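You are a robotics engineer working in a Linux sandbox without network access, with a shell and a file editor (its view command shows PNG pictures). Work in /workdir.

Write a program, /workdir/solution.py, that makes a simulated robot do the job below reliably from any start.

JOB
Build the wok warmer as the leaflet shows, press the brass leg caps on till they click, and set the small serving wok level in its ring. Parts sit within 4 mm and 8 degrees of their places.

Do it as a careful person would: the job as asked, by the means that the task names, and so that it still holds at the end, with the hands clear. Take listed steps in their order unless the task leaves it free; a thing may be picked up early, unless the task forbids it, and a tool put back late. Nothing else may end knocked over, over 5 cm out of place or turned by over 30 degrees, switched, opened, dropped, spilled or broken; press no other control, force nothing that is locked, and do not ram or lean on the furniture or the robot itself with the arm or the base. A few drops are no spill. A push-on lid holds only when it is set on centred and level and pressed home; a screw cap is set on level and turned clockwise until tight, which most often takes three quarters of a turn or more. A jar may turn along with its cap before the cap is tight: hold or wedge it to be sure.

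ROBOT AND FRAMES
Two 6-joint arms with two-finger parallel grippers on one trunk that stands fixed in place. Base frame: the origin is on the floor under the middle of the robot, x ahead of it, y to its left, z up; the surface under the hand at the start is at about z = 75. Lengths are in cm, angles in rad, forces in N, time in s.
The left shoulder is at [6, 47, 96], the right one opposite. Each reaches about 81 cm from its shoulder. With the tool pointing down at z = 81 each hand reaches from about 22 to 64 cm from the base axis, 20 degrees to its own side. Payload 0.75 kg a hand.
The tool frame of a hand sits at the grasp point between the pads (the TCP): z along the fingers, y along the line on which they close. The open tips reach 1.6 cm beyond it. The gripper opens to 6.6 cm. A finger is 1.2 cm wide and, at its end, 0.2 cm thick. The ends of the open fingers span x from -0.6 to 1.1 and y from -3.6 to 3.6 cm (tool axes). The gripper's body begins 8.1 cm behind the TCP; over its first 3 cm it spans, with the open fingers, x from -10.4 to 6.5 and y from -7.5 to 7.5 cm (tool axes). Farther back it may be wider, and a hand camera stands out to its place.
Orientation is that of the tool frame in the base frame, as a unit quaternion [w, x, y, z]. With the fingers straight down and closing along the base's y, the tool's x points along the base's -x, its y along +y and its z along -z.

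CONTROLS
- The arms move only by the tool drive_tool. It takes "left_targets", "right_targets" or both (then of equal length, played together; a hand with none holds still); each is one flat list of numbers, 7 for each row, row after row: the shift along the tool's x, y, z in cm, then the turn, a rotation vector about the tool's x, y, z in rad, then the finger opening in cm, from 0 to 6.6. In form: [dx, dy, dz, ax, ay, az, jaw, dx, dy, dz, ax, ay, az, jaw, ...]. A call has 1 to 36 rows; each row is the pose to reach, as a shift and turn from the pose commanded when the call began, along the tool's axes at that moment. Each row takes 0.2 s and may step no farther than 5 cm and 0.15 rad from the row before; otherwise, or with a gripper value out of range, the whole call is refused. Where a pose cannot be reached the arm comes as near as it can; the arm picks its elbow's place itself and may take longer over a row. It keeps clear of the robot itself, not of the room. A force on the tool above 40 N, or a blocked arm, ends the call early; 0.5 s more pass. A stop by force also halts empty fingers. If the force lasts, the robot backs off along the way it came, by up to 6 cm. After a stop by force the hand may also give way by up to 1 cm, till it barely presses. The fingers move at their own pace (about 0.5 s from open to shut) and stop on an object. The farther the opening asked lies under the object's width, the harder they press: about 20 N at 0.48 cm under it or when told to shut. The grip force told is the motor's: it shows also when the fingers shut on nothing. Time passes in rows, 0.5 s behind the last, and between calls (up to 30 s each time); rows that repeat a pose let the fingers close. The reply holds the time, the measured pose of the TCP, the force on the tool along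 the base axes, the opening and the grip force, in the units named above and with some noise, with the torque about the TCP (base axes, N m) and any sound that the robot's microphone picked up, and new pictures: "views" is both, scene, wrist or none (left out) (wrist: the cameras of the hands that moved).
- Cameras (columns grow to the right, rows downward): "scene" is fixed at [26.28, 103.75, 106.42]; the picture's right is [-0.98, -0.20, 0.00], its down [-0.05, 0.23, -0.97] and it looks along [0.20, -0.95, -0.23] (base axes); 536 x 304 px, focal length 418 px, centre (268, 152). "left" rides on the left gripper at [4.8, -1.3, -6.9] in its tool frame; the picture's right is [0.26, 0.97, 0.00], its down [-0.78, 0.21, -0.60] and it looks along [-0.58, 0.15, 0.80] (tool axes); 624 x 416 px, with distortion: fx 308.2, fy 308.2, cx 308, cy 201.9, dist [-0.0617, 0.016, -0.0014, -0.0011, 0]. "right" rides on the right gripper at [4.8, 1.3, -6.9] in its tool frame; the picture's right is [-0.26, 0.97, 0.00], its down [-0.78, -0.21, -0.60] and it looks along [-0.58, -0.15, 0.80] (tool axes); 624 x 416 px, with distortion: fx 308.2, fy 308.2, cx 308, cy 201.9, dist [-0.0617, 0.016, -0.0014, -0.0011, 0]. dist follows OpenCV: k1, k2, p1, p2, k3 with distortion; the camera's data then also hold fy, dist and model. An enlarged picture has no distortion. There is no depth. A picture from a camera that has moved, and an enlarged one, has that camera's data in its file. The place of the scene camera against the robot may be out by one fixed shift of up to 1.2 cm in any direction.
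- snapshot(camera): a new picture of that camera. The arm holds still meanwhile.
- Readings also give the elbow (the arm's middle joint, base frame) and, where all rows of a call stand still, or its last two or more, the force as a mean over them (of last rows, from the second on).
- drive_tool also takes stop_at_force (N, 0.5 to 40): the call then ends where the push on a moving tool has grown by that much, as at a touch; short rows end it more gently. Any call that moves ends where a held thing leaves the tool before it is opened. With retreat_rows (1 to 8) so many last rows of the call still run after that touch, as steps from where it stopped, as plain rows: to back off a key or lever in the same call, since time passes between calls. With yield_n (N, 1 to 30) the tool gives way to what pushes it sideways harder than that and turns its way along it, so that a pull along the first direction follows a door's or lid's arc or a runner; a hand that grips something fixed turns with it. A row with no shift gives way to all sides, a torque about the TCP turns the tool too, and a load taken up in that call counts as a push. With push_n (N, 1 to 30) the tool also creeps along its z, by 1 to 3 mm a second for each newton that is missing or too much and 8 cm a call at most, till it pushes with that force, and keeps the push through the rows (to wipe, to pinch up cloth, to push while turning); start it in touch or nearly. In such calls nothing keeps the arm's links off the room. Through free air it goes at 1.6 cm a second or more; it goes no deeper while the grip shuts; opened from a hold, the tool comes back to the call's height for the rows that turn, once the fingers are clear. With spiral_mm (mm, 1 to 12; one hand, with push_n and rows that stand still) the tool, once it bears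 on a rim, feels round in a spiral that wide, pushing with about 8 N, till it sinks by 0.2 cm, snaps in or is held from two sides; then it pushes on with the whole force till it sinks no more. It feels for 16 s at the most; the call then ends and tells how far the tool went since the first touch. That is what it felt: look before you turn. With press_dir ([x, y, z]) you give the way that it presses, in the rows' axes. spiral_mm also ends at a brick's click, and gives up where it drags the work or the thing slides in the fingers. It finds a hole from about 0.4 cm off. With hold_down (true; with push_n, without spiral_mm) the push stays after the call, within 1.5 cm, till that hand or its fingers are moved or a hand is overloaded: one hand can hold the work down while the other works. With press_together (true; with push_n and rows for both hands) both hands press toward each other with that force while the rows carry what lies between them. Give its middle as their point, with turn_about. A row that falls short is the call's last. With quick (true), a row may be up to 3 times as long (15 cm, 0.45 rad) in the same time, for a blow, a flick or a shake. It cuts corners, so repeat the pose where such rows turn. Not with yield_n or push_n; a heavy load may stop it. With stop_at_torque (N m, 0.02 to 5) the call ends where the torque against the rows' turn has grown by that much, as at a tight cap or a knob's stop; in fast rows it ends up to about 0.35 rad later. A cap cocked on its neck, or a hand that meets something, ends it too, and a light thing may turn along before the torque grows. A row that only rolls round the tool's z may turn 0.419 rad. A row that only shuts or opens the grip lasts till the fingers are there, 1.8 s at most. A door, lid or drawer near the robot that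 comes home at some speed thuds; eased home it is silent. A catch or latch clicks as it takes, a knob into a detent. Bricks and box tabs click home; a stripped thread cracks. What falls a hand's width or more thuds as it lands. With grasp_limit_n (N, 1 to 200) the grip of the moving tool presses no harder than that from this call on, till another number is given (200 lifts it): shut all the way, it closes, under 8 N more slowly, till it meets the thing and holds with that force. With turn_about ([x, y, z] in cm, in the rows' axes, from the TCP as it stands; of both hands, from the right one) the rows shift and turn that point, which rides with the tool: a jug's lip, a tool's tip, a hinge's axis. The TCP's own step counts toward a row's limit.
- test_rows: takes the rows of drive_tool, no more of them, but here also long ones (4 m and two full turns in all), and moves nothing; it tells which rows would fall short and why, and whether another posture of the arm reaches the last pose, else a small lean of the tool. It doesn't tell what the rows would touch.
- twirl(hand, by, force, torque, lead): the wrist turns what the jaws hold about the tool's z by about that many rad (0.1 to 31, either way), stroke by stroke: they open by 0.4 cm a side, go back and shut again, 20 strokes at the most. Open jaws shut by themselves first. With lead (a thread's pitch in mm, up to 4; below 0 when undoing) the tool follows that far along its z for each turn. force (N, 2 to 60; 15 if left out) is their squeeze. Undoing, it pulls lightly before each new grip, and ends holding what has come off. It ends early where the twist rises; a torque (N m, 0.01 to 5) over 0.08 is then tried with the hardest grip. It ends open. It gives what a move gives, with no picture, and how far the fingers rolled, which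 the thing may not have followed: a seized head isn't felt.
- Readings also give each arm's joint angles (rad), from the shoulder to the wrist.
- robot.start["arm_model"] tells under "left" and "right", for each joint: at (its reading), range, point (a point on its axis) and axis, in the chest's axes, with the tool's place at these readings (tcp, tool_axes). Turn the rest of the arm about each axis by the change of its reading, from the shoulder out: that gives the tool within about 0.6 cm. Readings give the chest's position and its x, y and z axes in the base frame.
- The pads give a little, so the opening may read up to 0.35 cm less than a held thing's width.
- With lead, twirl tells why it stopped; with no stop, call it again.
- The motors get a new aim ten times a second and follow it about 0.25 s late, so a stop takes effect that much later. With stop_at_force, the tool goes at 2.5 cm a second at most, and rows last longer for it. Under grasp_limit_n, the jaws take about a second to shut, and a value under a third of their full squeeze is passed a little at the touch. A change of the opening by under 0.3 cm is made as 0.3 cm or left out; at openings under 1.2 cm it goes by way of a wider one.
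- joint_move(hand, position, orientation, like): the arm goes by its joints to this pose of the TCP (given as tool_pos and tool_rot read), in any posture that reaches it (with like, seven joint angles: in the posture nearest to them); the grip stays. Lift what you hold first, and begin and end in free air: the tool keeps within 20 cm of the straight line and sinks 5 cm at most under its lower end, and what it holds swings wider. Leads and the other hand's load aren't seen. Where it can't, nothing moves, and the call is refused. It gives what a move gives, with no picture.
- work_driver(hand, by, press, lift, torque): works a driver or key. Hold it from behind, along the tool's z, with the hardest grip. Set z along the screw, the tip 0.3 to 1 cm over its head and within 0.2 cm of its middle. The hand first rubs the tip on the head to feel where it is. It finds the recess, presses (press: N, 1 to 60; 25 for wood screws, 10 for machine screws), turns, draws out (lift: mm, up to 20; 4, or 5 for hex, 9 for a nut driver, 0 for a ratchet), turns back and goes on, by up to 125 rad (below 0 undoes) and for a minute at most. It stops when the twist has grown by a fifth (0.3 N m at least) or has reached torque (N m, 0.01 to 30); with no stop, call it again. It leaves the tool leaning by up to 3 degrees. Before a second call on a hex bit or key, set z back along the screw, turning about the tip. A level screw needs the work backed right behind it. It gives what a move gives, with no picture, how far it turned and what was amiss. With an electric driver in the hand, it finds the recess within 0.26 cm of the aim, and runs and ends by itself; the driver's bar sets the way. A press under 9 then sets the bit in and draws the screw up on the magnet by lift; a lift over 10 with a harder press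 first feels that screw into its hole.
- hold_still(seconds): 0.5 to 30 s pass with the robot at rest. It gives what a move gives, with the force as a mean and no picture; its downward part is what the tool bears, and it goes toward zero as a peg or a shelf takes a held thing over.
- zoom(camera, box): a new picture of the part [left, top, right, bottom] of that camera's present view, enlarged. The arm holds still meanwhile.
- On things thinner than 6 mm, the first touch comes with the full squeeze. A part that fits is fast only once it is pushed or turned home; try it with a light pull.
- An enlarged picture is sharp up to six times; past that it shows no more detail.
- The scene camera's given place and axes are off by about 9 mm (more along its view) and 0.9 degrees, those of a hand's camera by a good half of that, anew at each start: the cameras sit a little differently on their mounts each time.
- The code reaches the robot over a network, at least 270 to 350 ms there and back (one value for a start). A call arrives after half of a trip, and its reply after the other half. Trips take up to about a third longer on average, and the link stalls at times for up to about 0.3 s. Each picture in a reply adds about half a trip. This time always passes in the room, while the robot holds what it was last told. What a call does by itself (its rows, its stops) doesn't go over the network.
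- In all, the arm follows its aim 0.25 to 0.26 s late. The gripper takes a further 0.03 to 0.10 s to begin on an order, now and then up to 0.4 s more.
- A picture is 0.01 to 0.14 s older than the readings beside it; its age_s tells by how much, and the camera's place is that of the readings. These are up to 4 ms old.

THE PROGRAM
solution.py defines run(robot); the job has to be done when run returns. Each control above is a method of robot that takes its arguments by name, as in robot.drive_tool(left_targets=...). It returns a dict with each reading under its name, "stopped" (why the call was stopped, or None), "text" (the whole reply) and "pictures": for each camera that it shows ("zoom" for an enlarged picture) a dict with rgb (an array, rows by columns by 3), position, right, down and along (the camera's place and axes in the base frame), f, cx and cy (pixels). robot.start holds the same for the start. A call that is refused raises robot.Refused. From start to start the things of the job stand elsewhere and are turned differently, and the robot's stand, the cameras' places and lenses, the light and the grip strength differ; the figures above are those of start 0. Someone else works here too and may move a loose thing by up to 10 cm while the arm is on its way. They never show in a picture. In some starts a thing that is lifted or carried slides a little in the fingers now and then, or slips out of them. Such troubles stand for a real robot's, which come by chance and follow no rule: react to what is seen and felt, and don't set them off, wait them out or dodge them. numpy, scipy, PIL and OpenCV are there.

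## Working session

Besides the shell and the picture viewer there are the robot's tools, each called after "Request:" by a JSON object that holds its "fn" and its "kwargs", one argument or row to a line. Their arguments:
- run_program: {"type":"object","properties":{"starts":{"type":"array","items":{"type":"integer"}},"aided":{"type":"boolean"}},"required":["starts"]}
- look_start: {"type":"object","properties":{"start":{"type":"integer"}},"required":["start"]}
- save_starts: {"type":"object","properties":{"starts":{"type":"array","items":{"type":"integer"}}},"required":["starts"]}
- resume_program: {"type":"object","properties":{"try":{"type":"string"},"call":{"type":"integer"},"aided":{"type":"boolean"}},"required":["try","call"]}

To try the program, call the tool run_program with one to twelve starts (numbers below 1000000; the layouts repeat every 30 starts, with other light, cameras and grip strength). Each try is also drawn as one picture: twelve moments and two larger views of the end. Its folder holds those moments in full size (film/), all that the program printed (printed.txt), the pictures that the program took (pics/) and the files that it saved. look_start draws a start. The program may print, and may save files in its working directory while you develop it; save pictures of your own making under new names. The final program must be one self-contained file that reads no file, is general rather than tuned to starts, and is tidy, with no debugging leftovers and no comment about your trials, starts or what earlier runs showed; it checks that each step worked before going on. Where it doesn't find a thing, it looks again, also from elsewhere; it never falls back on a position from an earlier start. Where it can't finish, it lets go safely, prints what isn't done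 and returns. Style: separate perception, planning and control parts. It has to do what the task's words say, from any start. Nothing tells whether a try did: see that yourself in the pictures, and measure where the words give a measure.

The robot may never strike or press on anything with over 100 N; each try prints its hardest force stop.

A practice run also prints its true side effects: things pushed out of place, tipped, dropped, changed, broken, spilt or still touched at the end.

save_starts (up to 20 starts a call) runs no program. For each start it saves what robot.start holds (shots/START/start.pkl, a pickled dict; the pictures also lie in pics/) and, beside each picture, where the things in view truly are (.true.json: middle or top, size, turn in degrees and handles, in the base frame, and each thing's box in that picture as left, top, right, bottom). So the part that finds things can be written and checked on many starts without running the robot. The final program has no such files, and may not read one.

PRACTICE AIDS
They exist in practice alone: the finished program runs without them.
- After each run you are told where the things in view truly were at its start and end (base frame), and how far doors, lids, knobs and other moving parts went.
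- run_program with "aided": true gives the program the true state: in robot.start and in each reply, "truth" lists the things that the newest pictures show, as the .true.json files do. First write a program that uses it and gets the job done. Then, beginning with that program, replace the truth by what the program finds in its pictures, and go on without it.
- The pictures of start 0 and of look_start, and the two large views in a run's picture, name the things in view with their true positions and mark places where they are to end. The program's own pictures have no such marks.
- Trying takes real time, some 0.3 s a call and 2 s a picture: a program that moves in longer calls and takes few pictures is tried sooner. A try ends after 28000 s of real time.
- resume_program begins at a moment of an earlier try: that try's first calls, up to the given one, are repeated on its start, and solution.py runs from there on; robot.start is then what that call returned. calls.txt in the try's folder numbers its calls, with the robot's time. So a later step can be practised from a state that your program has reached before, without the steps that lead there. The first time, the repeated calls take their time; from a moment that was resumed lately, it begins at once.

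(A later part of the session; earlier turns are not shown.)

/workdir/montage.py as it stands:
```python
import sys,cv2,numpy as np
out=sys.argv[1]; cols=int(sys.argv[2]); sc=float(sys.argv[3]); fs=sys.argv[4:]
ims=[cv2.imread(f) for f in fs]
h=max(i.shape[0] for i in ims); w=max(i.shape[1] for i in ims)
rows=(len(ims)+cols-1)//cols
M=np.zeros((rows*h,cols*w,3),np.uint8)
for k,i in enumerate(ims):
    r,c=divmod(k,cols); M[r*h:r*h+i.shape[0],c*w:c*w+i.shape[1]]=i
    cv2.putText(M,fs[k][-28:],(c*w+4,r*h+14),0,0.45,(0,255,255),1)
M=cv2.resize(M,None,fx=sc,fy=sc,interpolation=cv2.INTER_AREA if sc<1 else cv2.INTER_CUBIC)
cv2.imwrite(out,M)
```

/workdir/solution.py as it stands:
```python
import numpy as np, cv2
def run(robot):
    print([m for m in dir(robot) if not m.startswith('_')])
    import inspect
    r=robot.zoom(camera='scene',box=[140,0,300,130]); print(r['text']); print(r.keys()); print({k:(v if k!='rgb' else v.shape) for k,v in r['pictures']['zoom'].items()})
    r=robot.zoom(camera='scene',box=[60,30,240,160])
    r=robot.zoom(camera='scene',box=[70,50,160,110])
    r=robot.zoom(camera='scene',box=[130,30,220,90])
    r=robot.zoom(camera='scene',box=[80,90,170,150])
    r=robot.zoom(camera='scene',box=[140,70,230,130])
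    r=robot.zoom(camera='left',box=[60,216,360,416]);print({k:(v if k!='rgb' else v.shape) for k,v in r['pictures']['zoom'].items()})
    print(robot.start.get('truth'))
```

View /workdir/m.png

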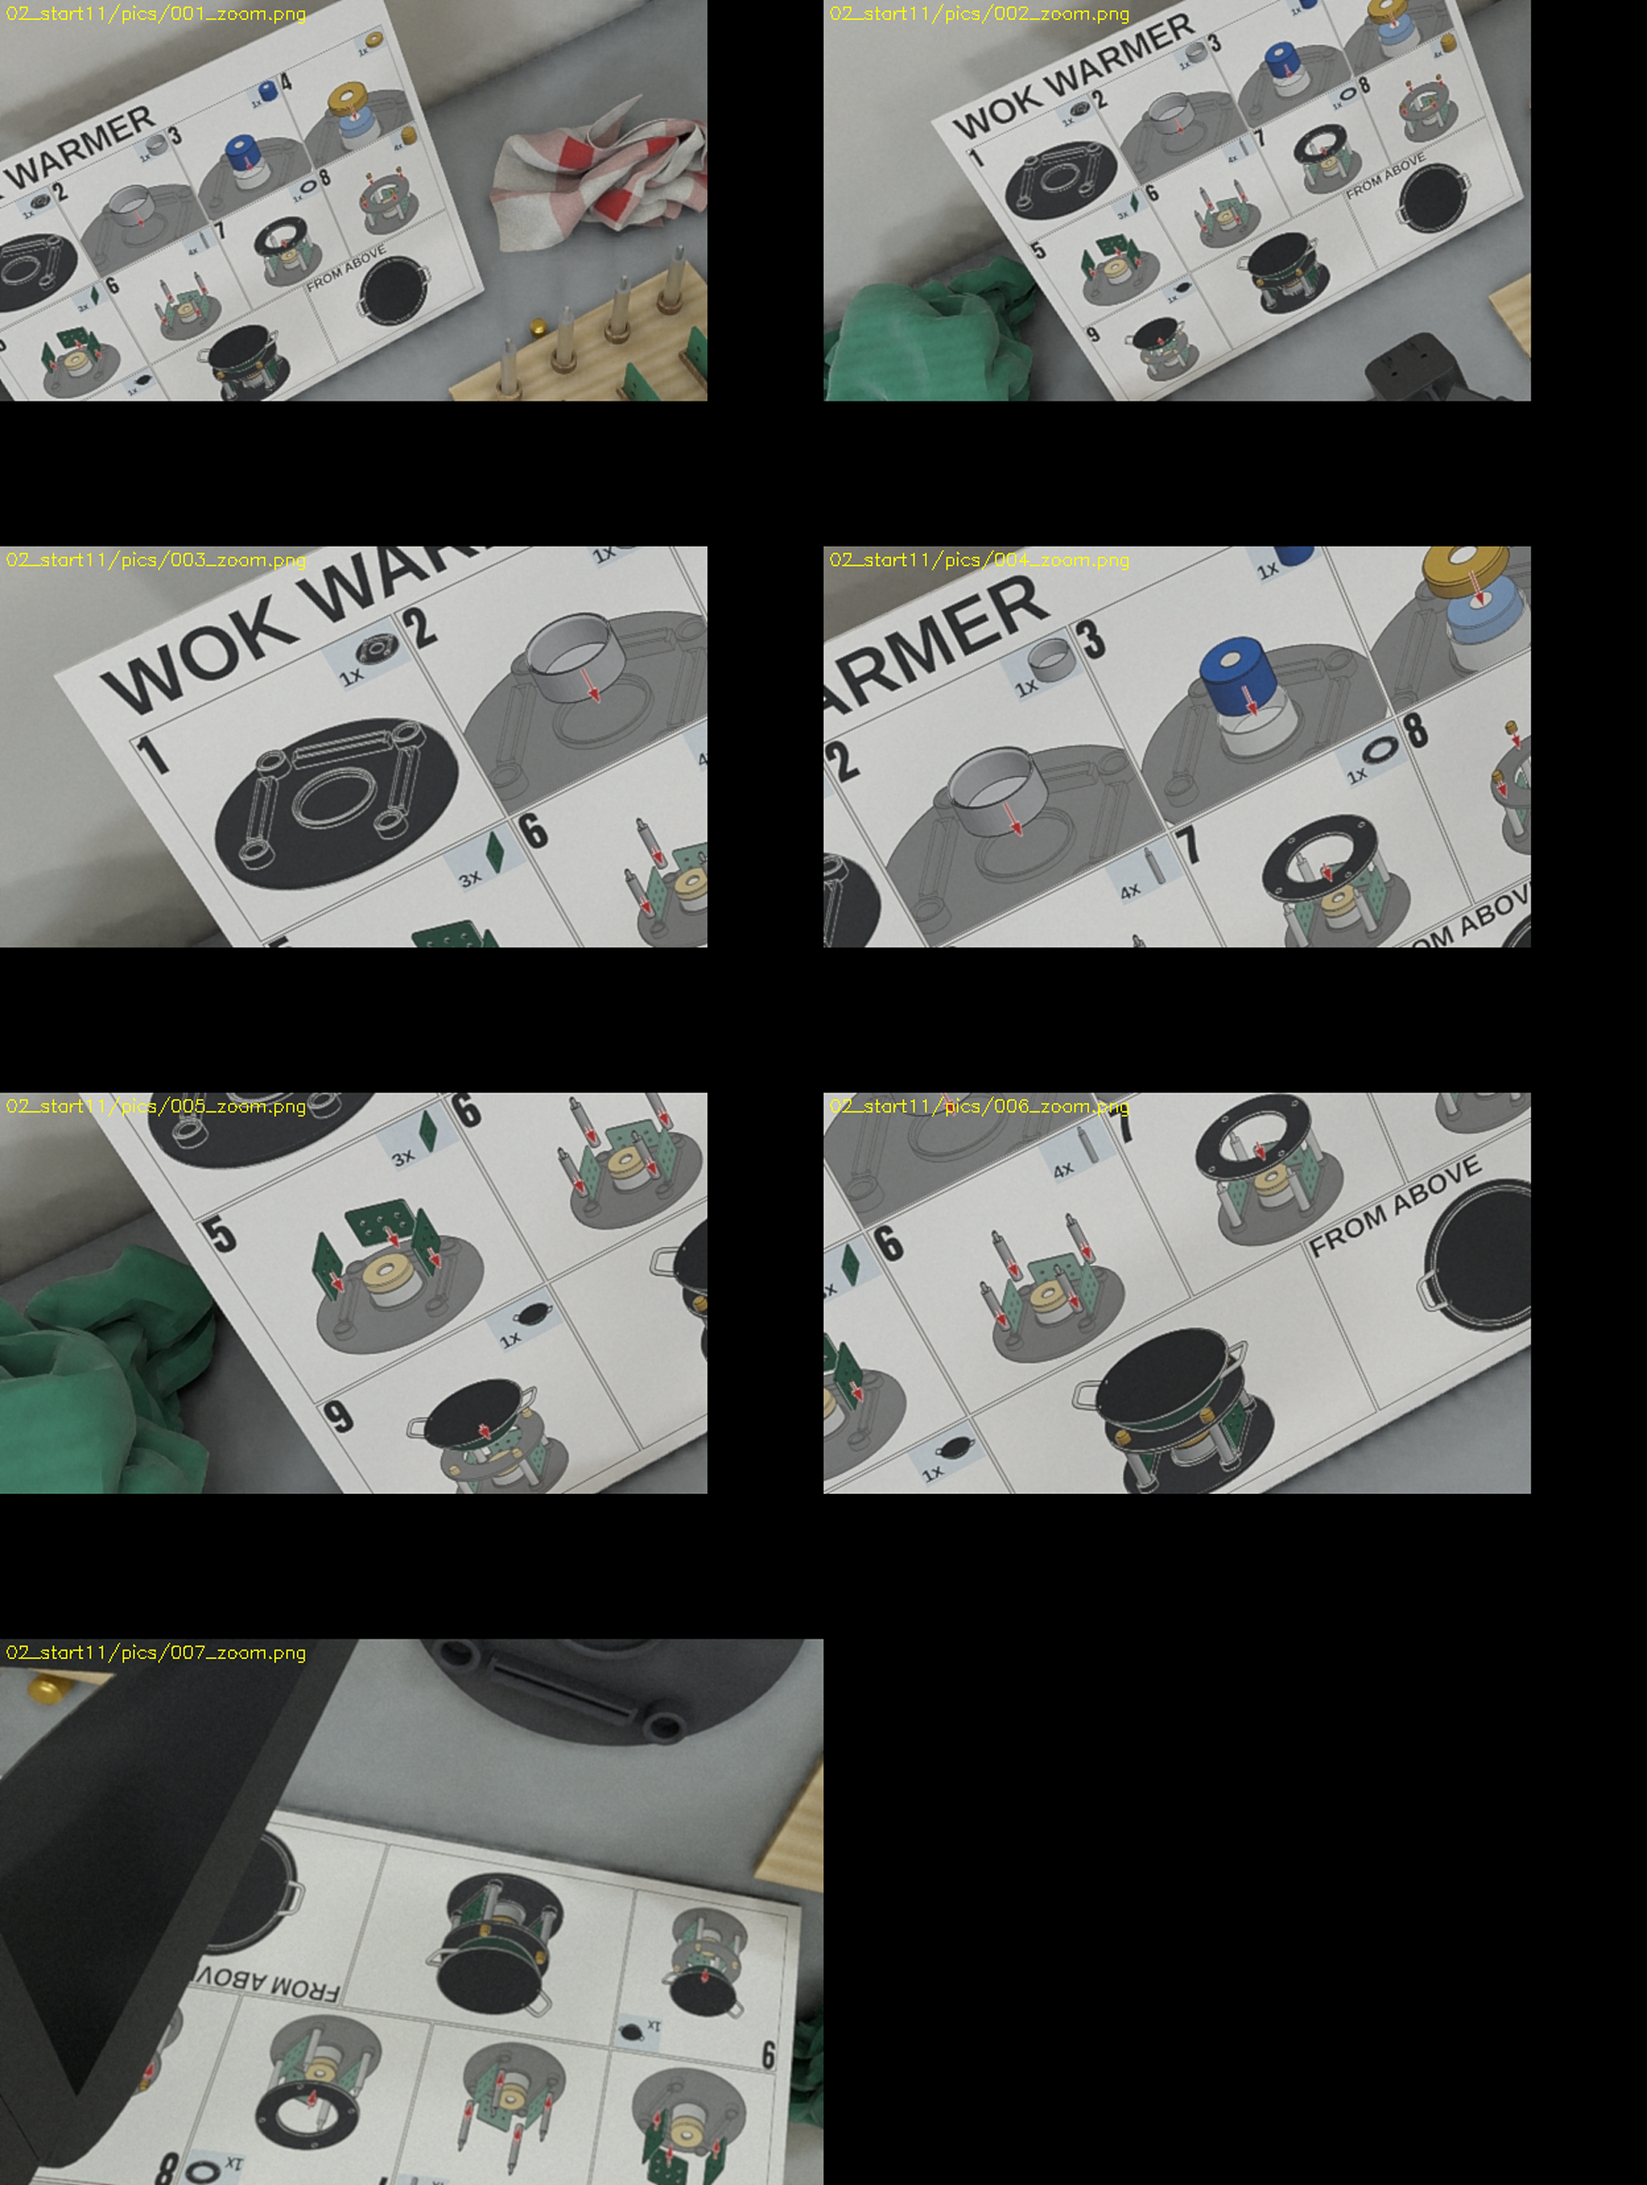

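```bash
cd /workdir; cat > dump2.py <<'E'
import json,pickle,sys,glob
for s in range(30):
    d=pickle.load(open(f'shots/{s}/start.pkl','rb'))
    seen={}
    for c in ['scene','left','right']:
        j=json.load(open(f'shots/{s}/pics/000_{c}.true.json'))
        for t in j['things']:
            seen[(t['name'],tuple(t['centre']))]=t
    o=[]
    def f(n,yaw=False):
        return ' '.join('(%.0f,%.0f%s%s%s)'%(t['centre'][0],t['centre'][1],',y%d'%t['yaw'] if yaw else '',',T%d'%t['tilt'] if t['tilt'] else '', ',z%.1f'%t['centre'][2] if n in('cap','collar','cell','holder') else '') for k,t in sorted(seen.items()) if t['name'].endswith(n))
    print(s,'B',f('base',1),'R',f('ring'),'W',f('wok'),'H',f('holder'),'F',f('cell'),'C',f('collar'),'L',f('warmer leg').split(' ')[0],'\n     caps',f('cap'), 'cam',d['pictures']['scene']['position'].round(), d['pictures']['scene']['f'])
E
python3 dump2.py
```

```text
0 B (44,17,y16) R (36,44) W (57,44) H (42,-2,z77.2) F (42,-11,z77.6) C (35,-20,z76.5) L (61,-2) 
     caps (27,-1,T180,z75.7) (29,-10,z75.7) (34,-11,z76.6) cam [ 26. 104. 106.] 417.6
1 B (47,6,y-88) R (39,33) W (59,33) H (46,-9,z77.2) F (38,-14,z77.6) C (32,-32,z76.5) L (60,-12) 
     caps (50,-24,z76.6) (51,-33,z76.6) cam [ 16.  -3. 181.] 300.1
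2 B (47,12,y-175) R (40,38) W (60,37) H (31,-14,z77.2) F (39,-12,z77.6) C (29,-26,T18,z76.5) L (61,-26) 
     caps (40,-18,z76.6) (47,-32,T180,z75.7) (54,-20,z76.6) cam [ 13.  49. 209.] 391.8
3 B (47,6,y-92) R (37,34) W (57,34) H (38,-9,z77.2) F (44,-21,z77.6) C (43,-31,z76.5) L (63,-18) 
     caps (54,-30,z76.6) cam [ -4.  59. 192.] 382.9
4 B (47,7,y-98) R (38,34) W (58,34) H (43,-13,z77.2) F (44,-21,z77.6) C (40,-29,z76.5) L (65,-30) 
     caps (34,-18,z76.6) (37,-8,z76.6) (50,-15,z76.6) cam [ 23.  15. 179.] 296.6
5 B (54,-2,y-84) R (38,24) W (59,24) H (35,-21,z77.2) F (45,-30,z77.6) C (47,-38,z76.5) L (65,-40) 
     caps (34,-31,z76.6) (54,-33,z76.6) (61,-41,z76.6) cam [ 18. -20. 174.] 328.2
6 B (41,7,y-20) R (37,34) W (57,34) H (41,-12,z77.2) F (42,-30,z77.6) C (29,-29,T18,z76.5) L (61,-30) 
     caps (36,-9,z76.6) (58,-11,z76.6) cam [ 28.  12. 183.] 286.6
7 B (48,7,y1) R (38,32) W (58,31) H (42,-13,z77.2) F (30,-19,z77.6) C (39,-32,z76.5) L (61,-30) 
     caps (34,-12,z76.6) (36,-18,z76.6) (43,-25,z76.6) cam [ 22.  -5. 181.] 311.8
8 B (58,2,y-104) R (37,29) W (57,29) H (41,-18,z77.2) F (40,-25,z77.6) C (30,-29,z76.5) L (61,-36) 
     caps (45,-34,z76.6) (49,-37,z76.6) (54,-15,z76.6) cam [  9.  22. 175.] 362.3
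9 B (46,6,y-100) R (38,34) W (59,32) H (43,-19,z77.2) F (29,-14,T21,z77.4) C (34,-32,z76.5) L (61,-30) 
     caps (30,-24,z76.6) (55,-25,z76.6) (58,-20,z76.6) cam [ 10.  24. 176.] 367.9
10 B (56,2,y-12) R (37,30) W (57,29) H (51,-14,z77.2) F (37,-26,z77.6) C (35,-16,z76.5) L (59,-36) 
     caps (28,-32,z76.6) (29,-36,z76.6) (56,-22,z76.6) cam [ 18.   7. 179.] 377.9
11 B (51,2,y172) R (40,29) W (60,29) H (41,-18,z77.2) F (41,-26,z77.6) C (33,-30,z76.5) L (61,-36) 
     caps (27,-39,T180,z75.7) (32,-21,z76.6) (66,-24,z75.7) cam [ 13.  12. 176.] 398.5
12 B (44,8,y-97) R (40,33) W (60,34) H (40,-9,z77.2) F (40,-17,z77.6) C (30,-26,z76.5) L (59,-31) 
     caps (36,-24,z76.6) (50,-10,z76.6) (54,-33,z76.6) cam [ 28.  14. 182.] 301.4
13 B (53,8,y-92) R (38,33) W (58,34) H (31,-27,z77.2) F (44,-11,z77.6) C (41,-30,z76.5) L (61,-30) 
     caps (32,-11,z76.6) (52,-18,z76.6) (56,-26,z76.6) cam [ 28.   4. 180.] 417.6
14 B (54,3,y-99) R (43,29) W (64,29) H (38,-16,z77.2) F (45,-27,z77.6) C (45,-36,z76.5) L (65,-24) 
     caps (36,-23,z76.6) (40,-27,z76.6) (56,-38,z76.6) cam [ 33. -13. 181.] 400.4
15 B (54,-4,y-178) R (37,21) W (58,23) H (42,-23,z77.2) F (32,-38,z77.6) C (41,-43,z76.5) L (61,-40) 
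     caps (32,-44,z76.6) (48,-42,z76.6) (66,-45,z75.7) cam [ 12.   8. 178.] 347.2
16 B (47,8,y171) R (38,34) W (59,34) H (36,-14,z77.2) F (40,-22,z77.6) C (42,-30,z76.5) L (61,-31) 
     caps (33,-28,z76.6) (36,-32,z76.6) (50,-24,z76.6) cam [ 28.   7. 180.] 370.6
17 B (40,7,y-175) R (39,35) W (60,33) H (46,-9,z77.2) F (40,-22,z77.6) C (35,-31,z76.5) L (60,-25) 
     caps (33,-12,z76.6) (45,-18,z76.6) (45,-31,z76.6) cam [ 22.  73. 150.] 297.8
18 B (53,14,y-5) R (43,39) W (64,39) H (45,-4,z77.2) F (42,-14,z77.6) C (33,-6,T13,z76.2) L (66,-26) 
     caps (47,-28,z76.6) (50,-9,z76.6) (62,-29,z76.6) cam [ 31.  13. 183.] 276.6
19 B (39,7,y-95) R (39,35) W (60,34) H (31,-25,T17,z77.0) F (51,-9,z77.6) C (44,-30,z76.5) L (63,-11) 
     caps (35,-13,z76.6) (43,-16,z76.6) (50,-24,z76.6) (64,-33,z76.6) cam [ 28. -21. 179.] 265.5
20 B (39,7,y89) R (38,32) W (59,33) H (44,-9,z77.2) F (54,-9,z77.6) C (42,-22,z76.5) L (61,-30) 
     caps (42,-15,z76.6) (52,-33,z76.6) (56,-34,z76.6) cam [ 25.   7. 179.] 366.1
21 B (43,7,y100) R (40,35) W (60,34) H (29,-12,T18,z77.1) F (39,-21,z77.6) C (28,-32,T13,z76.2) L (61,-30) 
     caps (40,-32,z76.6) (42,-13,z76.6) (50,-24,z76.6) cam [  1.  15. 180.] 417.6
22 B (54,17,y-113) R (38,44) W (59,44) H (42,-0,z77.2) F (31,-2,z77.6) C (33,-22,z76.5) L (61,-20) 
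     caps (40,-22,z76.6) (44,-24,z76.6) (49,-16,z76.6) cam [ 26.  31. 182.] 283.4
23 B (60,4,y2) R (38,32) W (58,34) H (43,-10,z77.2) F (34,-19,z77.6) C (40,-30,z76.5) L (61,-30) 
     caps (33,-9,z76.6) (66,-29,z75.7) cam [ 30.   7. 182.] 345.5
24 B (55,12,y-11) R (38,39) W (58,39) H (31,-9,z77.2) F (43,-16,z77.6) C (45,-25,z76.5) L (62,-6) 
     caps (28,-28,z75.7) (49,-18,z76.6) (56,-29,z76.6) cam [ 26.  -3. 179.] 349.7
25 B (42,7,y71) R (38,34) W (59,34) H (41,-12,z77.2) F (32,-12,z77.6) C (41,-30,z76.5) L (61,-30) 
     caps (36,-25,z76.6) (57,-34,z76.6) (66,-10,T87,z75.8) cam [ 13. 109. 152.] 417.6
26 B (55,7,y-84) R (37,33) W (58,34) H (49,-10,z77.2) F (43,-20,z77.6) C (29,-17,z76.5) L (61,-30) 
     caps (50,-37,T149,z75.8) (54,-18,z76.6) (66,-17,T87,z75.8) cam [  9.  24. 175.] 386.9
27 B (56,7,y0) R (38,34) W (58,32) H (44,-9,z77.2) F (43,-19,z77.6) C (32,-27,z76.5) L (61,-30) 
     caps (57,-25,z76.6) (57,-11,z76.6) (66,-30,T87,z75.8) cam [ 21.   4. 182.] 333.4
28 B (51,-1,y-90) R (45,25) W (65,24) H (46,-22,z77.2) F (38,-19,z77.6) C (48,-31,z76.5) L (66,-40) 
     caps (34,-46,T87,z75.8) (36,-34,z76.6) (37,-26,z76.6) cam [ 23.  -8. 179.] 406.6
29 B (56,2,y-170) R (39,29) W (60,29) H (33,-14,z77.2) F (41,-26,z77.6) C (43,-15,z76.5) L (61,-36) 
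     caps (33,-32,z76.6) (48,-23,z76.6) (57,-30,z76.6) cam [ 26.   6. 176.] 387.9
```

Request:
{"fn": "look_start", "kwargs": {
  "start": 2
}}

```text
t: 0.0
left_tool_pos: [32.24, 14.44, 105.63]
left_tool_rot: [-0.005, 0.002, 1.0, 0.007]
left_wrist_force: [0.1, 0.5, 0.5]
left_torque: [0.03, 0.01, 0.03]
left_width: 6.6
left_grasp_force: 0.0
left_joint angles: [0.892, 0.215, 0.0, 1.304, 0.0, 1.641, 0.888]
left_elbow: [13.71, 37.52, 124.01]
right_tool_pos: [32.4, -13.79, 100.8]
right_tool_rot: [-0.006, -0.003, 1.0, -0.005]
right_wrist_force: [1.3, 0.0, 0.0]
right_torque: [0.01, 0.0, 0.02]
right_width: 6.6
right_grasp_force: 0.0
right_joint angles: [0.897, 0.239, 0.0, 1.431, 0.005, 1.489, 0.892]
right_elbow: [14.0, -36.89, 123.7]
chest position: [-0.01, -0.01, 96.0]
chest axes: [[1.0, 0.0, 0.0], [0.0, 1.0, 0.0], [0.0, 0.0, 1.0]]
pictures: runs/004_start2/pics/000_scene.png, runs/004_start2/pics/000_right.png, runs/004_start2/pics/000_left.png
```

View /workdir/runs/002_start11/film.png

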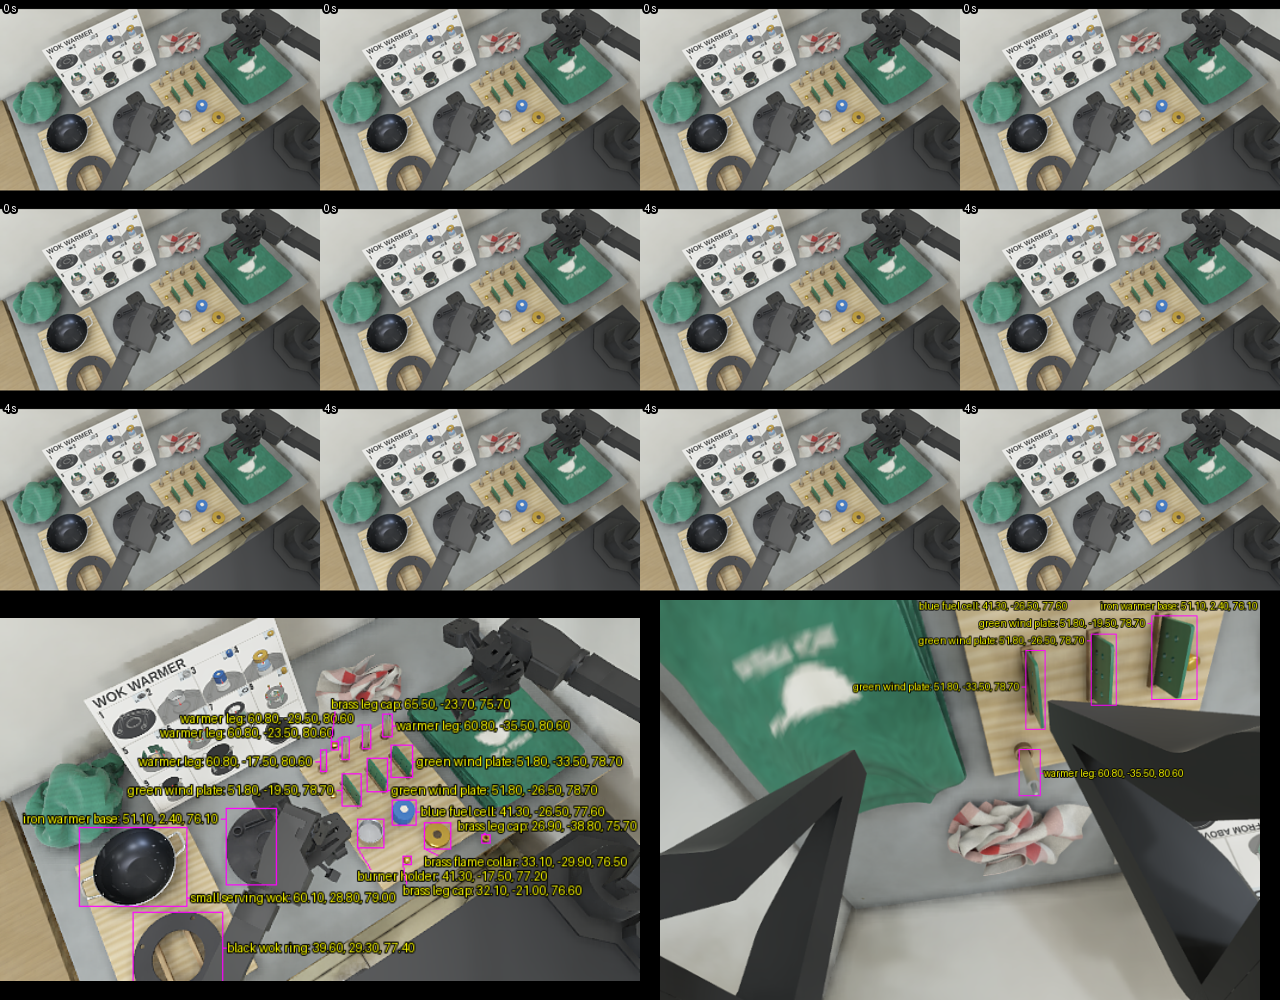

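```bash
mkdir -p /workdir/dev; cd /workdir; cat > dev/exp_base.py <<'E'
import numpy as np, cv2, pickle
from scipy.spatial.transform import Rotation as Rot
def q2R(q): return Rot.from_quat([q[1],q[2],q[3],q[0]]).as_matrix()
DOWN=np.diag([-1.,1,-1])
def Rz(a): return Rot.from_rotvec([0,0,a]).as_matrix()
def Ry(a): return Rot.from_rotvec([0,a,0]).as_matrix()
def Rx(a): return Rot.from_rotvec([a,0,0]).as_matrix()
LOG=[]
def log(tag,r,**k):
    LOG.append(dict(tag=tag,r=r,**k))
def save(): pickle.dump(LOG,open('log.pkl','wb'))
class Arm:
    def __init__(s,robot,side):
        s.robot=robot;s.side=side;s.r=robot.start
        s.p,s.R=s.meas();s.jaw=s.r[side+'_width'];s.jaw=min(s.jaw,6.6)
    def meas(s): return np.array(s.r[s.side+'_tool_pos']),q2R(s.r[s.side+'_tool_rot'])
    def go(s,p=None,R=None,jaw=None,step=3.0,hold=0,n=None,tag='go',**kw):
        p=s.p if p is None else np.array(p,float);R=s.R if R is None else R
        if jaw is not None: s.jaw=jaw
        d=s.R.T@(p-s.p);w=Rot.from_matrix(s.R.T@R).as_rotvec()
        if n is None: n=int(max(1,np.ceil(np.linalg.norm(d)/step),np.ceil(np.linalg.norm(w)/0.14)))
        rows=[]
        for i in list(range(1,n+1))+[n]*hold: rows+=[*(d*i/n),*(w*i/n),s.jaw]
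        s.r=s.robot.drive_tool(**{s.side+'_targets':[float(x) for x in rows]},**kw)
        s.p,s.R=p,R
        mp,mR=s.meas()
        print(tag,s.side,'cmd',p.round(2),'err',(mp-p).round(2),np.degrees(Rot.from_matrix(mR@R.T).as_rotvec()).round(2),'F',s.r[s.side+'_wrist_force'],'w',s.r[s.side+'_width'],s.r['stopped'])
        log(tag,s.r,side=s.side,p=p,R=R)
        return s.r
def truth(r,name): return [t for t in r['truth'] if name in t['name']]
def proj(pic,X):
    d=np.array(X)-pic['position'];z=d@pic['along']
    return np.array([pic['cx']+pic['f']*(d@pic['right'])/z,pic['cy']+pic['f']*(d@pic['down'])/z])
E
cat > dev/e1.py <<'E'
def run(robot):
    L=Arm(robot,'left');R=Arm(robot,'right')
    log('start',robot.start)
    B=np.array(truth(robot.start,'base')[0]['centre'])
    R.go([38,-30,100],DOWN)
    # base from several sides
    for yaw,dz,tilt in [(0,14,0),(0,9,.5),(0.8,14,0.3),(-0.8,14,0.3),(-1.57,14,0.3),(-1.57,6,-0.3)]:
        Rt=Rz(yaw)@Ry(tilt)@DOWN
        cam=np.array([4.8,-1.3,-6.9]);al=np.array([-0.58,0.15,0.80])
        p=B-Rt@(cam+al*(dz+8))
        L.go(p,Rt,hold=3,views='wrist')
        print(L.r['text'])
        r=robot.zoom(camera='left',box=[156,104,468,312]);log('zoom',r)
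    L.go([35,30,100],DOWN,views='both')
    for name in ['ring','serving']:
        T=np.array([t for t in robot.start['truth'] if t['name'].endswith('ring') and name=='ring' or name!='ring' and name in t['name']][0]['centre'])
        for yaw,dz,tilt in [(0,16,0.3),(0,12,-0.3)]:
            Rt=Rz(yaw)@Ry(tilt)@DOWN
            p=T-Rt@(cam+al*(dz+8))
            L.go(p,Rt,hold=3,views='wrist')
            r=robot.zoom(camera='left',box=[156,104,468,312]);log('zoom',r)
    L.go([35,30,100],DOWN)
    cam=np.array([4.8,1.3,-6.9]);al=np.array([-0.58,-0.15,0.80])
    for name,dz in [('holder',8),('cell',8),('collar',8),('cap',5),('plate',10),('warmer leg',12)]:
        T=np.array(truth(robot.start,name)[0]['centre'])
        Rt=DOWN
        p=T-Rt@(cam+al*(dz+8))
        R.go(p,Rt,hold=3,views='wrist')
        r=robot.zoom(camera='right',box=[204,132,420,276]);log('zoom',r)
    save()
E
cat dev/exp_base.py dev/e1.py > solution.py
```

```text
(no output)
```

Request:
{"fn": "run_program", "kwargs": {
  "starts": [0],
  "aided": true
}}

```text
start 0: the program ran to its end; ended at 58 s after 35 calls; force stops 0; side effects: none; picture: runs/005_start0/film.png
truly, at the start (base frame, cm): iron warmer base middle [43.5, 17.0, 76.1], turned 16.0 degrees; burner holder middle [41.6, -2.5, 77.2], turned -87.0 degrees; blue fuel cell middle [42.0, -11.4, 77.6], turned -87.0 degrees; brass flame collar middle [35.4, -20.5, 76.5], turned 162.0 degrees; green wind plate middle [52.2, -4.0, 78.7], turned 3.0 degrees; green wind plate middle [52.5, -10.9, 78.7], turned 3.0 degrees; green wind plate middle [52.8, -17.9, 78.7], turned 3.0 degrees; warmer leg middle [61.1, -1.5, 80.6], turned -87.0 degrees; warmer leg middle [61.3, -7.5, 80.6], turned -87.0 degrees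; warmer leg middle [61.6, -13.5, 80.6], turned -87.0 degrees; warmer leg middle [61.9, -19.5, 80.6], turned -87.0 degrees; black wok ring middle [36.5, 43.5, 77.4], turned -89.0 degrees; small serving wok middle [57.0, 44.0, 79.0], turned -89.0 degrees; brass leg cap middle [33.7, -11.4, 76.6], turned 150.0 degrees; brass leg cap middle [26.7, -1.1, 75.7], turned 151.0 degrees; brass leg cap middle [28.6, -10.1, 75.7], turned -47.0 degrees
truly, at the end (base frame, cm): iron warmer base middle [43.5, 17.0, 76.1], turned 16.0 degrees; burner holder middle [41.6, -2.5, 77.2], turned -87.0 degrees; blue fuel cell middle [42.0, -11.4, 77.6], turned -87.0 degrees; brass flame collar middle [35.4, -20.5, 76.5], turned 162.0 degrees; green wind plate middle [52.2, -4.0, 78.7], turned 3.0 degrees; green wind plate middle [52.5, -10.9, 78.7], turned 3.0 degrees; green wind plate middle [52.8, -17.9, 78.7], turned 3.0 degrees; warmer leg middle [61.1, -1.5, 80.6], turned -87.0 degrees; warmer leg middle [61.3, -7.5, 80.6], turned -87.0 degrees; warmer leg middle [61.6, -13.5, 80.6], turned -87.0 degrees; warmer leg middle [61.9, -19.5, 80.6], turned -87.0 degrees; black wok ring middle [36.5, 43.5, 77.4], turned -89.0 degrees; small serving wok middle [57.0, 44.0, 79.0], turned -89.0 degrees; brass leg cap middle [26.7, -1.1, 75.7], turned 151.0 degrees; brass leg cap middle [28.6, -10.1, 75.7], turned -47.0 degrees; brass leg cap middle [46.6, 0.8, 76.6], turned -9.0 degrees

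right_joint angles: [0.485, 0.03, 0.0, 1.742, 0.007, 1.381, 0.482]
right_elbow: [12.0, -43.79, 125.8]
left joints allow a turn about the tool's z of: [2.269, -3.84]
chest position: [-0.0, -0.01, 95.99]
chest axes: [[1.0, 0.0, 0.0], [0.0, 1.0, 0.0], [0.0, 0.0, 1.0]]
go left cmd [42.7  21.44 79.23] err [-0.05 -0.46  0.61] [-0.71 -0.36 -0.24] F [1.0, -0.9, 3.0] w 6.61 None
t: 21.4
left_tool_pos: [42.65, 20.98, 79.84]
left_tool_rot: [0.112, 0.7, 0.697, -0.108]
left_wrist_force: [1.0, -0.9, 3.0]
left_mean force: [1.5, -0.84, 2.42]
left_torque: [0.12, 0.12, -0.1]
left_width: 6.61
left_grasp_force: 0.0
left_joint angles: [0.499, 0.504, 0.0, 1.819, 0.424, 0.705, -1.386]
left_elbow: [23.3, 37.6, 119.38]
right_tool_pos: [37.81, -30.09, 99.89]
right_tool_rot: [-0.005, 0.0, 1.0, 0.001]
right_wrist_force: [3.7, 2.1, 0.3]
right_mean force: [3.16, 1.51, 0.24]
right_torque: [-0.07, 0.01, -0.01]
right_width: 6.61
right_grasp_force: 0.0
right_joint angles: [0.485, 0.028, 0.0, 1.742, 0.007, 1.381, 0.482]
right_elbow: [12.0, -43.79, 125.8]
left joints allow a turn about the tool's z of: [1.571, -4.363]
chest position: [-0.0, -0.01, 95.99]
chest axes: [[1.0, 0.0, 0.0], [0.0, 1.0, 0.0], [0.0, 0.0, 1.0]]
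go left cmd [ 35.  30. 100.] err [-0.34 -0.25 -0.66] [-0.11  0.92 -0.34] F [0.2, -1.4, -5.1] w 6.61 None
go left cmd [31.42 41.2  91.85] err [-0.16 -0.4  -0.02] [-1.07 -0.62 -0.19] F [0.2, -0.8, 2.3] w 6.61 None
go left cmd [27.31 41.8  84.08] err [ 0.01 -0.35  0.02] [-0.62 -0.06  0.25] F [4.3, -1.3, -1.2] w 6.61 None
go left cmd [51.92 41.7  93.45] err [-0.22 -0.26 -0.09] [-0.62  0.3  -0.25] F [-10.6, 1.6, -1.5] w 6.61 None
go left cmd [47.81 42.3  85.68] err [-0.06 -0.04 -0.66] [-0.71  1.2   0.12] F [6.7, -0.6, -1.5] w 6.61 None
go left cmd [ 35.  30. 100.] err [-0.11  0.22 -0.7 ] [ 0.34  0.8  -0.11] F [0.0, -0.2, -4.8] w 6.61 None
go right cmd [37.12 -1.4  83.1 ] err [ 0.03 -0.27  0.24] [0.23 0.   0.  ] F [-7.4, -9.5, -0.8] w 6.61 None
go right cmd [ 37.52 -10.3   83.5 ] err [-0.12 -0.14 -0.63] [-0.69  0.57 -0.34] F [5.9, 7.8, -2.2] w 6.61 None
go right cmd [ 30.92 -19.4   82.4 ] err [ 0.08  0.15 -0.24] [-0.34  0.34 -0.11] F [5.5, 6.6, -3.0] w 6.61 None
go right cmd [ 30.96 -10.75  80.1 ] err [-0.05 -0.18  0.16] [ 0.34 -0.11 -0.11] F [-4.4, -6.4, 1.5] w 6.61 None
go right cmd [46.56 -2.6  86.2 ] err [-0.49 -0.23 -0.02] [ 0.   -0.11 -0.34] F [-5.5, -5.8, 0.0] w 6.61 None
go right cmd [54.3  0.2 89.7] err [-8.2  -2.99 -3.47] [ 0.   -0.11 -0.34] F [-5.3, -5.2, 1.1] w 6.61 None
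```

```bash
cd /workdir; ls runs/005_start0/ runs/005_start0/pics | tr '\n' ' '; cat runs/005_start0/calls.txt | cut -c1-150 | tail -5; grep -E '^go' runs/005_start0/printed.txt | head -8; python3 -c "
import pickle
L=pickle.load(open('runs/005_start0/log.pkl','rb'))
print(L[-2]['r']['text'])
"; cd runs/005_start0/pics; python3 ../../../montage.py /workdir/m.png 3 1 $(ls *left.png *zoom.png | sort | sed -n 2,13p)
```

```text
runs/005_start0/: calls.txt film film.png log.pkl pics printed.txt solution.py  runs/005_start0/pics: 000_left.json 000_left.png 000_right.json 000_right.png 000_scene.json 000_scene.png 002_left.json 002_left.png 003_zoom.json 003_zoom.png 005_left.json 005_left.png 006_zoom.json 006_zoom.png 007_left.json 007_left.png 009_zoom.json 009_zoom.png 010_left.json 010_left.png 011_zoom.json 011_zoom.png 012_left.json 012_left.png 014_zoom.json 014_zoom.png 015_left.json 015_left.png 016_zoom.json 016_zoom.png 017_left.json 017_left.png 017_scene.json 017_scene.png 018_left.json 018_left.png 019_zoom.json 019_zoom.png 020_left.json 020_left.png 022_zoom.json 022_zoom.png 023_left.json 023_left.png 024_zoom.json 024_zoom.png 025_left.json 025_left.png 027_zoom.json 027_zoom.png 029_right.json 029_right.png 031_zoom.json 031_zoom.png 032_right.json 032_right.png 033_zoom.json 033_zoom.png 034_right.json 034_right.png 036_zoom.json 036_zoom.png 037_right.json 037_right.png 038_zoom.json 038_zoom.png 039_right.json 039_right.png 041_zoom.json 041_zoom.png 042_right.json 042_right.png 043_zoom.json 043_zoom.png 31 53.3 s zoom
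32 55.7 s drive_tool
33 56.2 s zoom
34 57.3 s drive_tool
35 57.8 s zoom
go right cmd [ 38. -30. 100.] err [-0.05 -0.04 -0.14] [0.   0.69 0.  ] F [6.2, 4.6, 1.4] w 6.61 None
go left cmd [35.54 15.   86.8 ] err [ 0.04 -0.26  0.69] [-0.34 -0.34 -0.34] F [-0.3, -1.6, 2.7] w 6.61 None
go left cmd [42.27 15.75 84.41] err [-0.05  0.03  0.23] [-0.14  0.17 -0.08] F [-10.1, 6.3, 0.5] w 6.61 None
go left cmd [41.84 12.42 88.67] err [ 0.08 -0.12 -0.88] [ 0.38  0.95 -0.01] F [8.8, -6.4, -1.1] w 6.61 None
go left cmd [38.97 18.79 88.67] err [ 0.07 -0.16 -0.65] [0.25 0.8  0.4 ] F [7.5, -7.1, -1.8] w 6.61 None
go left cmd [41.5  21.44 88.67] err [-0.04 -0.22 -0.62] [0.06 0.94 0.26] F [7.0, -7.3, -0.7] w 6.61 None
go left cmd [42.7  21.44 79.23] err [-0.05 -0.46  0.61] [-0.71 -0.36 -0.24] F [1.0, -0.9, 3.0] w 6.61 None
go left cmd [ 35.  30. 100.] err [-0.34 -0.25 -0.66] [-0.11  0.92 -0.34] F [0.2, -1.4, -5.1] w 6.61 None
t: 57.3
left_tool_pos: [34.94, 30.11, 99.65]
left_tool_rot: [-0.004, 0.001, 1.0, -0.001]
left_wrist_force: [1.1, -1.0, -1.2]
left_torque: [0.0, -0.06, 0.01]
left_width: 6.61
left_grasp_force: 0.0
left_joint angles: [0.524, -0.052, 0.0, 1.847, 0.007, 1.354, 0.52]
left_elbow: [9.81, 44.8, 126.3]
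right_tool_pos: [46.1, -2.79, 86.23]
right_tool_rot: [0.001, 0.003, 1.0, 0.0]
right_wrist_force: [-5.3, -5.2, 1.1]
right_torque: [0.08, -0.22, -0.06]
right_width: 6.61
right_grasp_force: 0.1
right_joint angles: [0.834, 1.159, 0.0, 0.29, 0.0, 1.691, 0.84]
right_elbow: [26.1, -24.9, 102.6]
right hand out of reach, approached as far as the arm can: row 1 (row 1: joint 2 at its end (1 is at the shoulder); short by 2.8 cm and 0.0 rad)
right joints allow a turn about the tool's z of: [2.094, -3.84]
chest position: [-0.0, -0.01, 95.99]
chest axes: [[1.0, 0.0, 0.0], [0.0, 1.0, 0.0], [0.0, 0.0, 1.0]]
```

View /workdir/m.png

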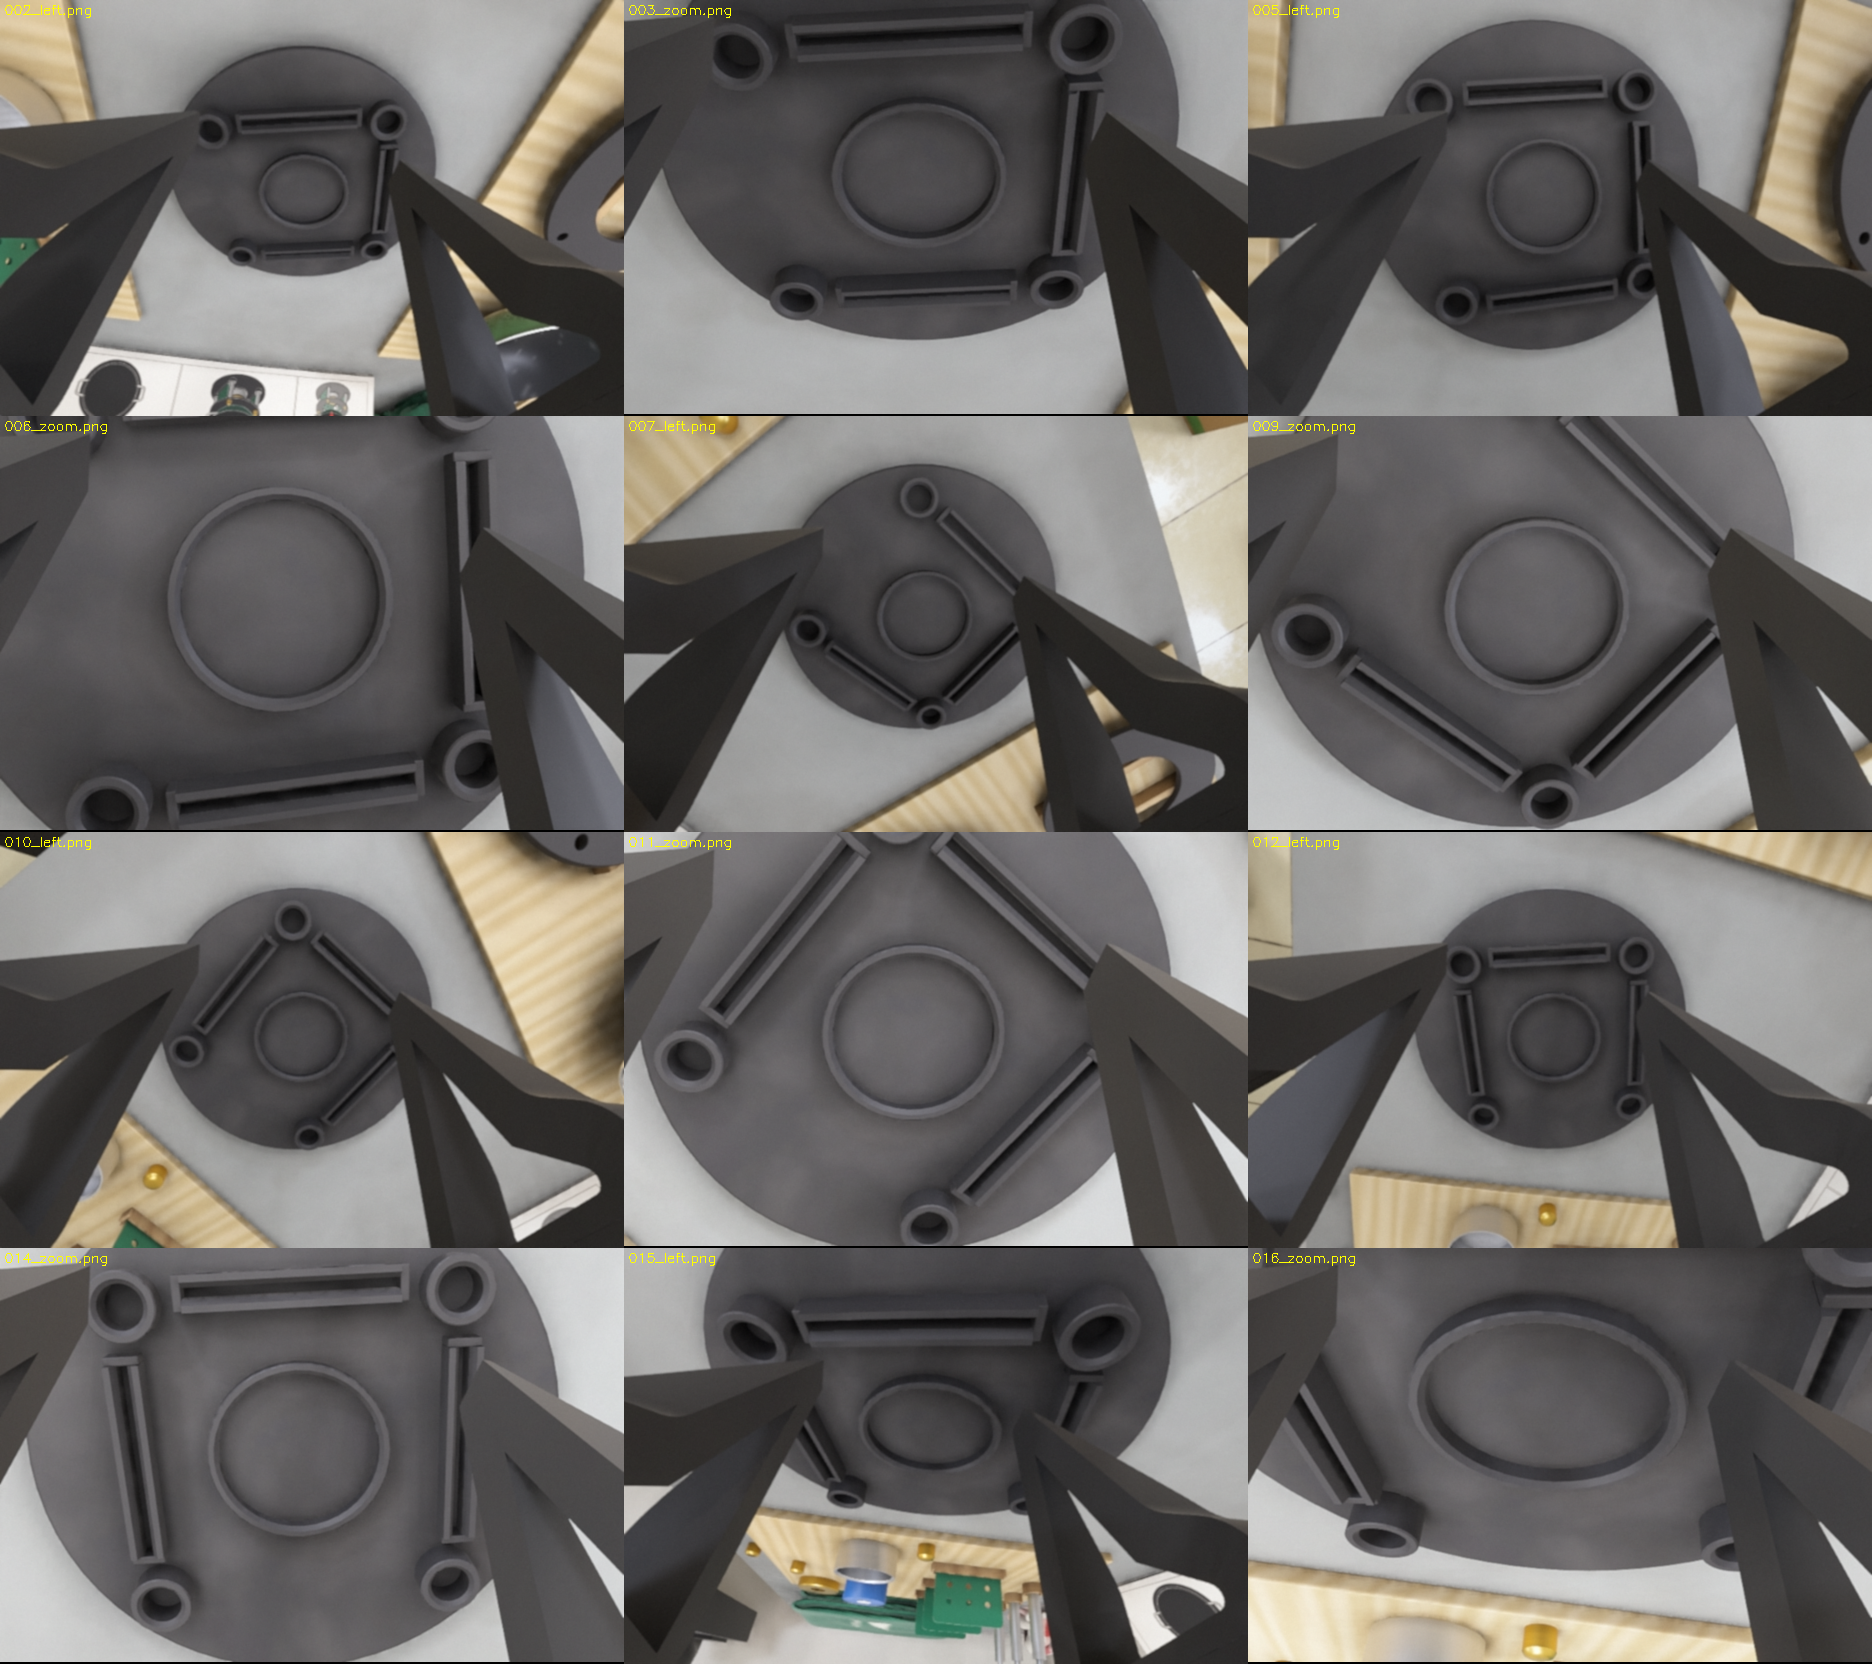

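```bash
cd /workdir/runs/005_start0/pics; python3 ../../../montage.py /workdir/m.png 3 1 018_left.png 020_left.png 022_zoom.png 023_left.png 025_left.png 029_right.png 031_zoom.png 033_zoom.png 036_zoom.png 038_zoom.png 039_right.png 041_zoom.png
```

```text
(no output)
```

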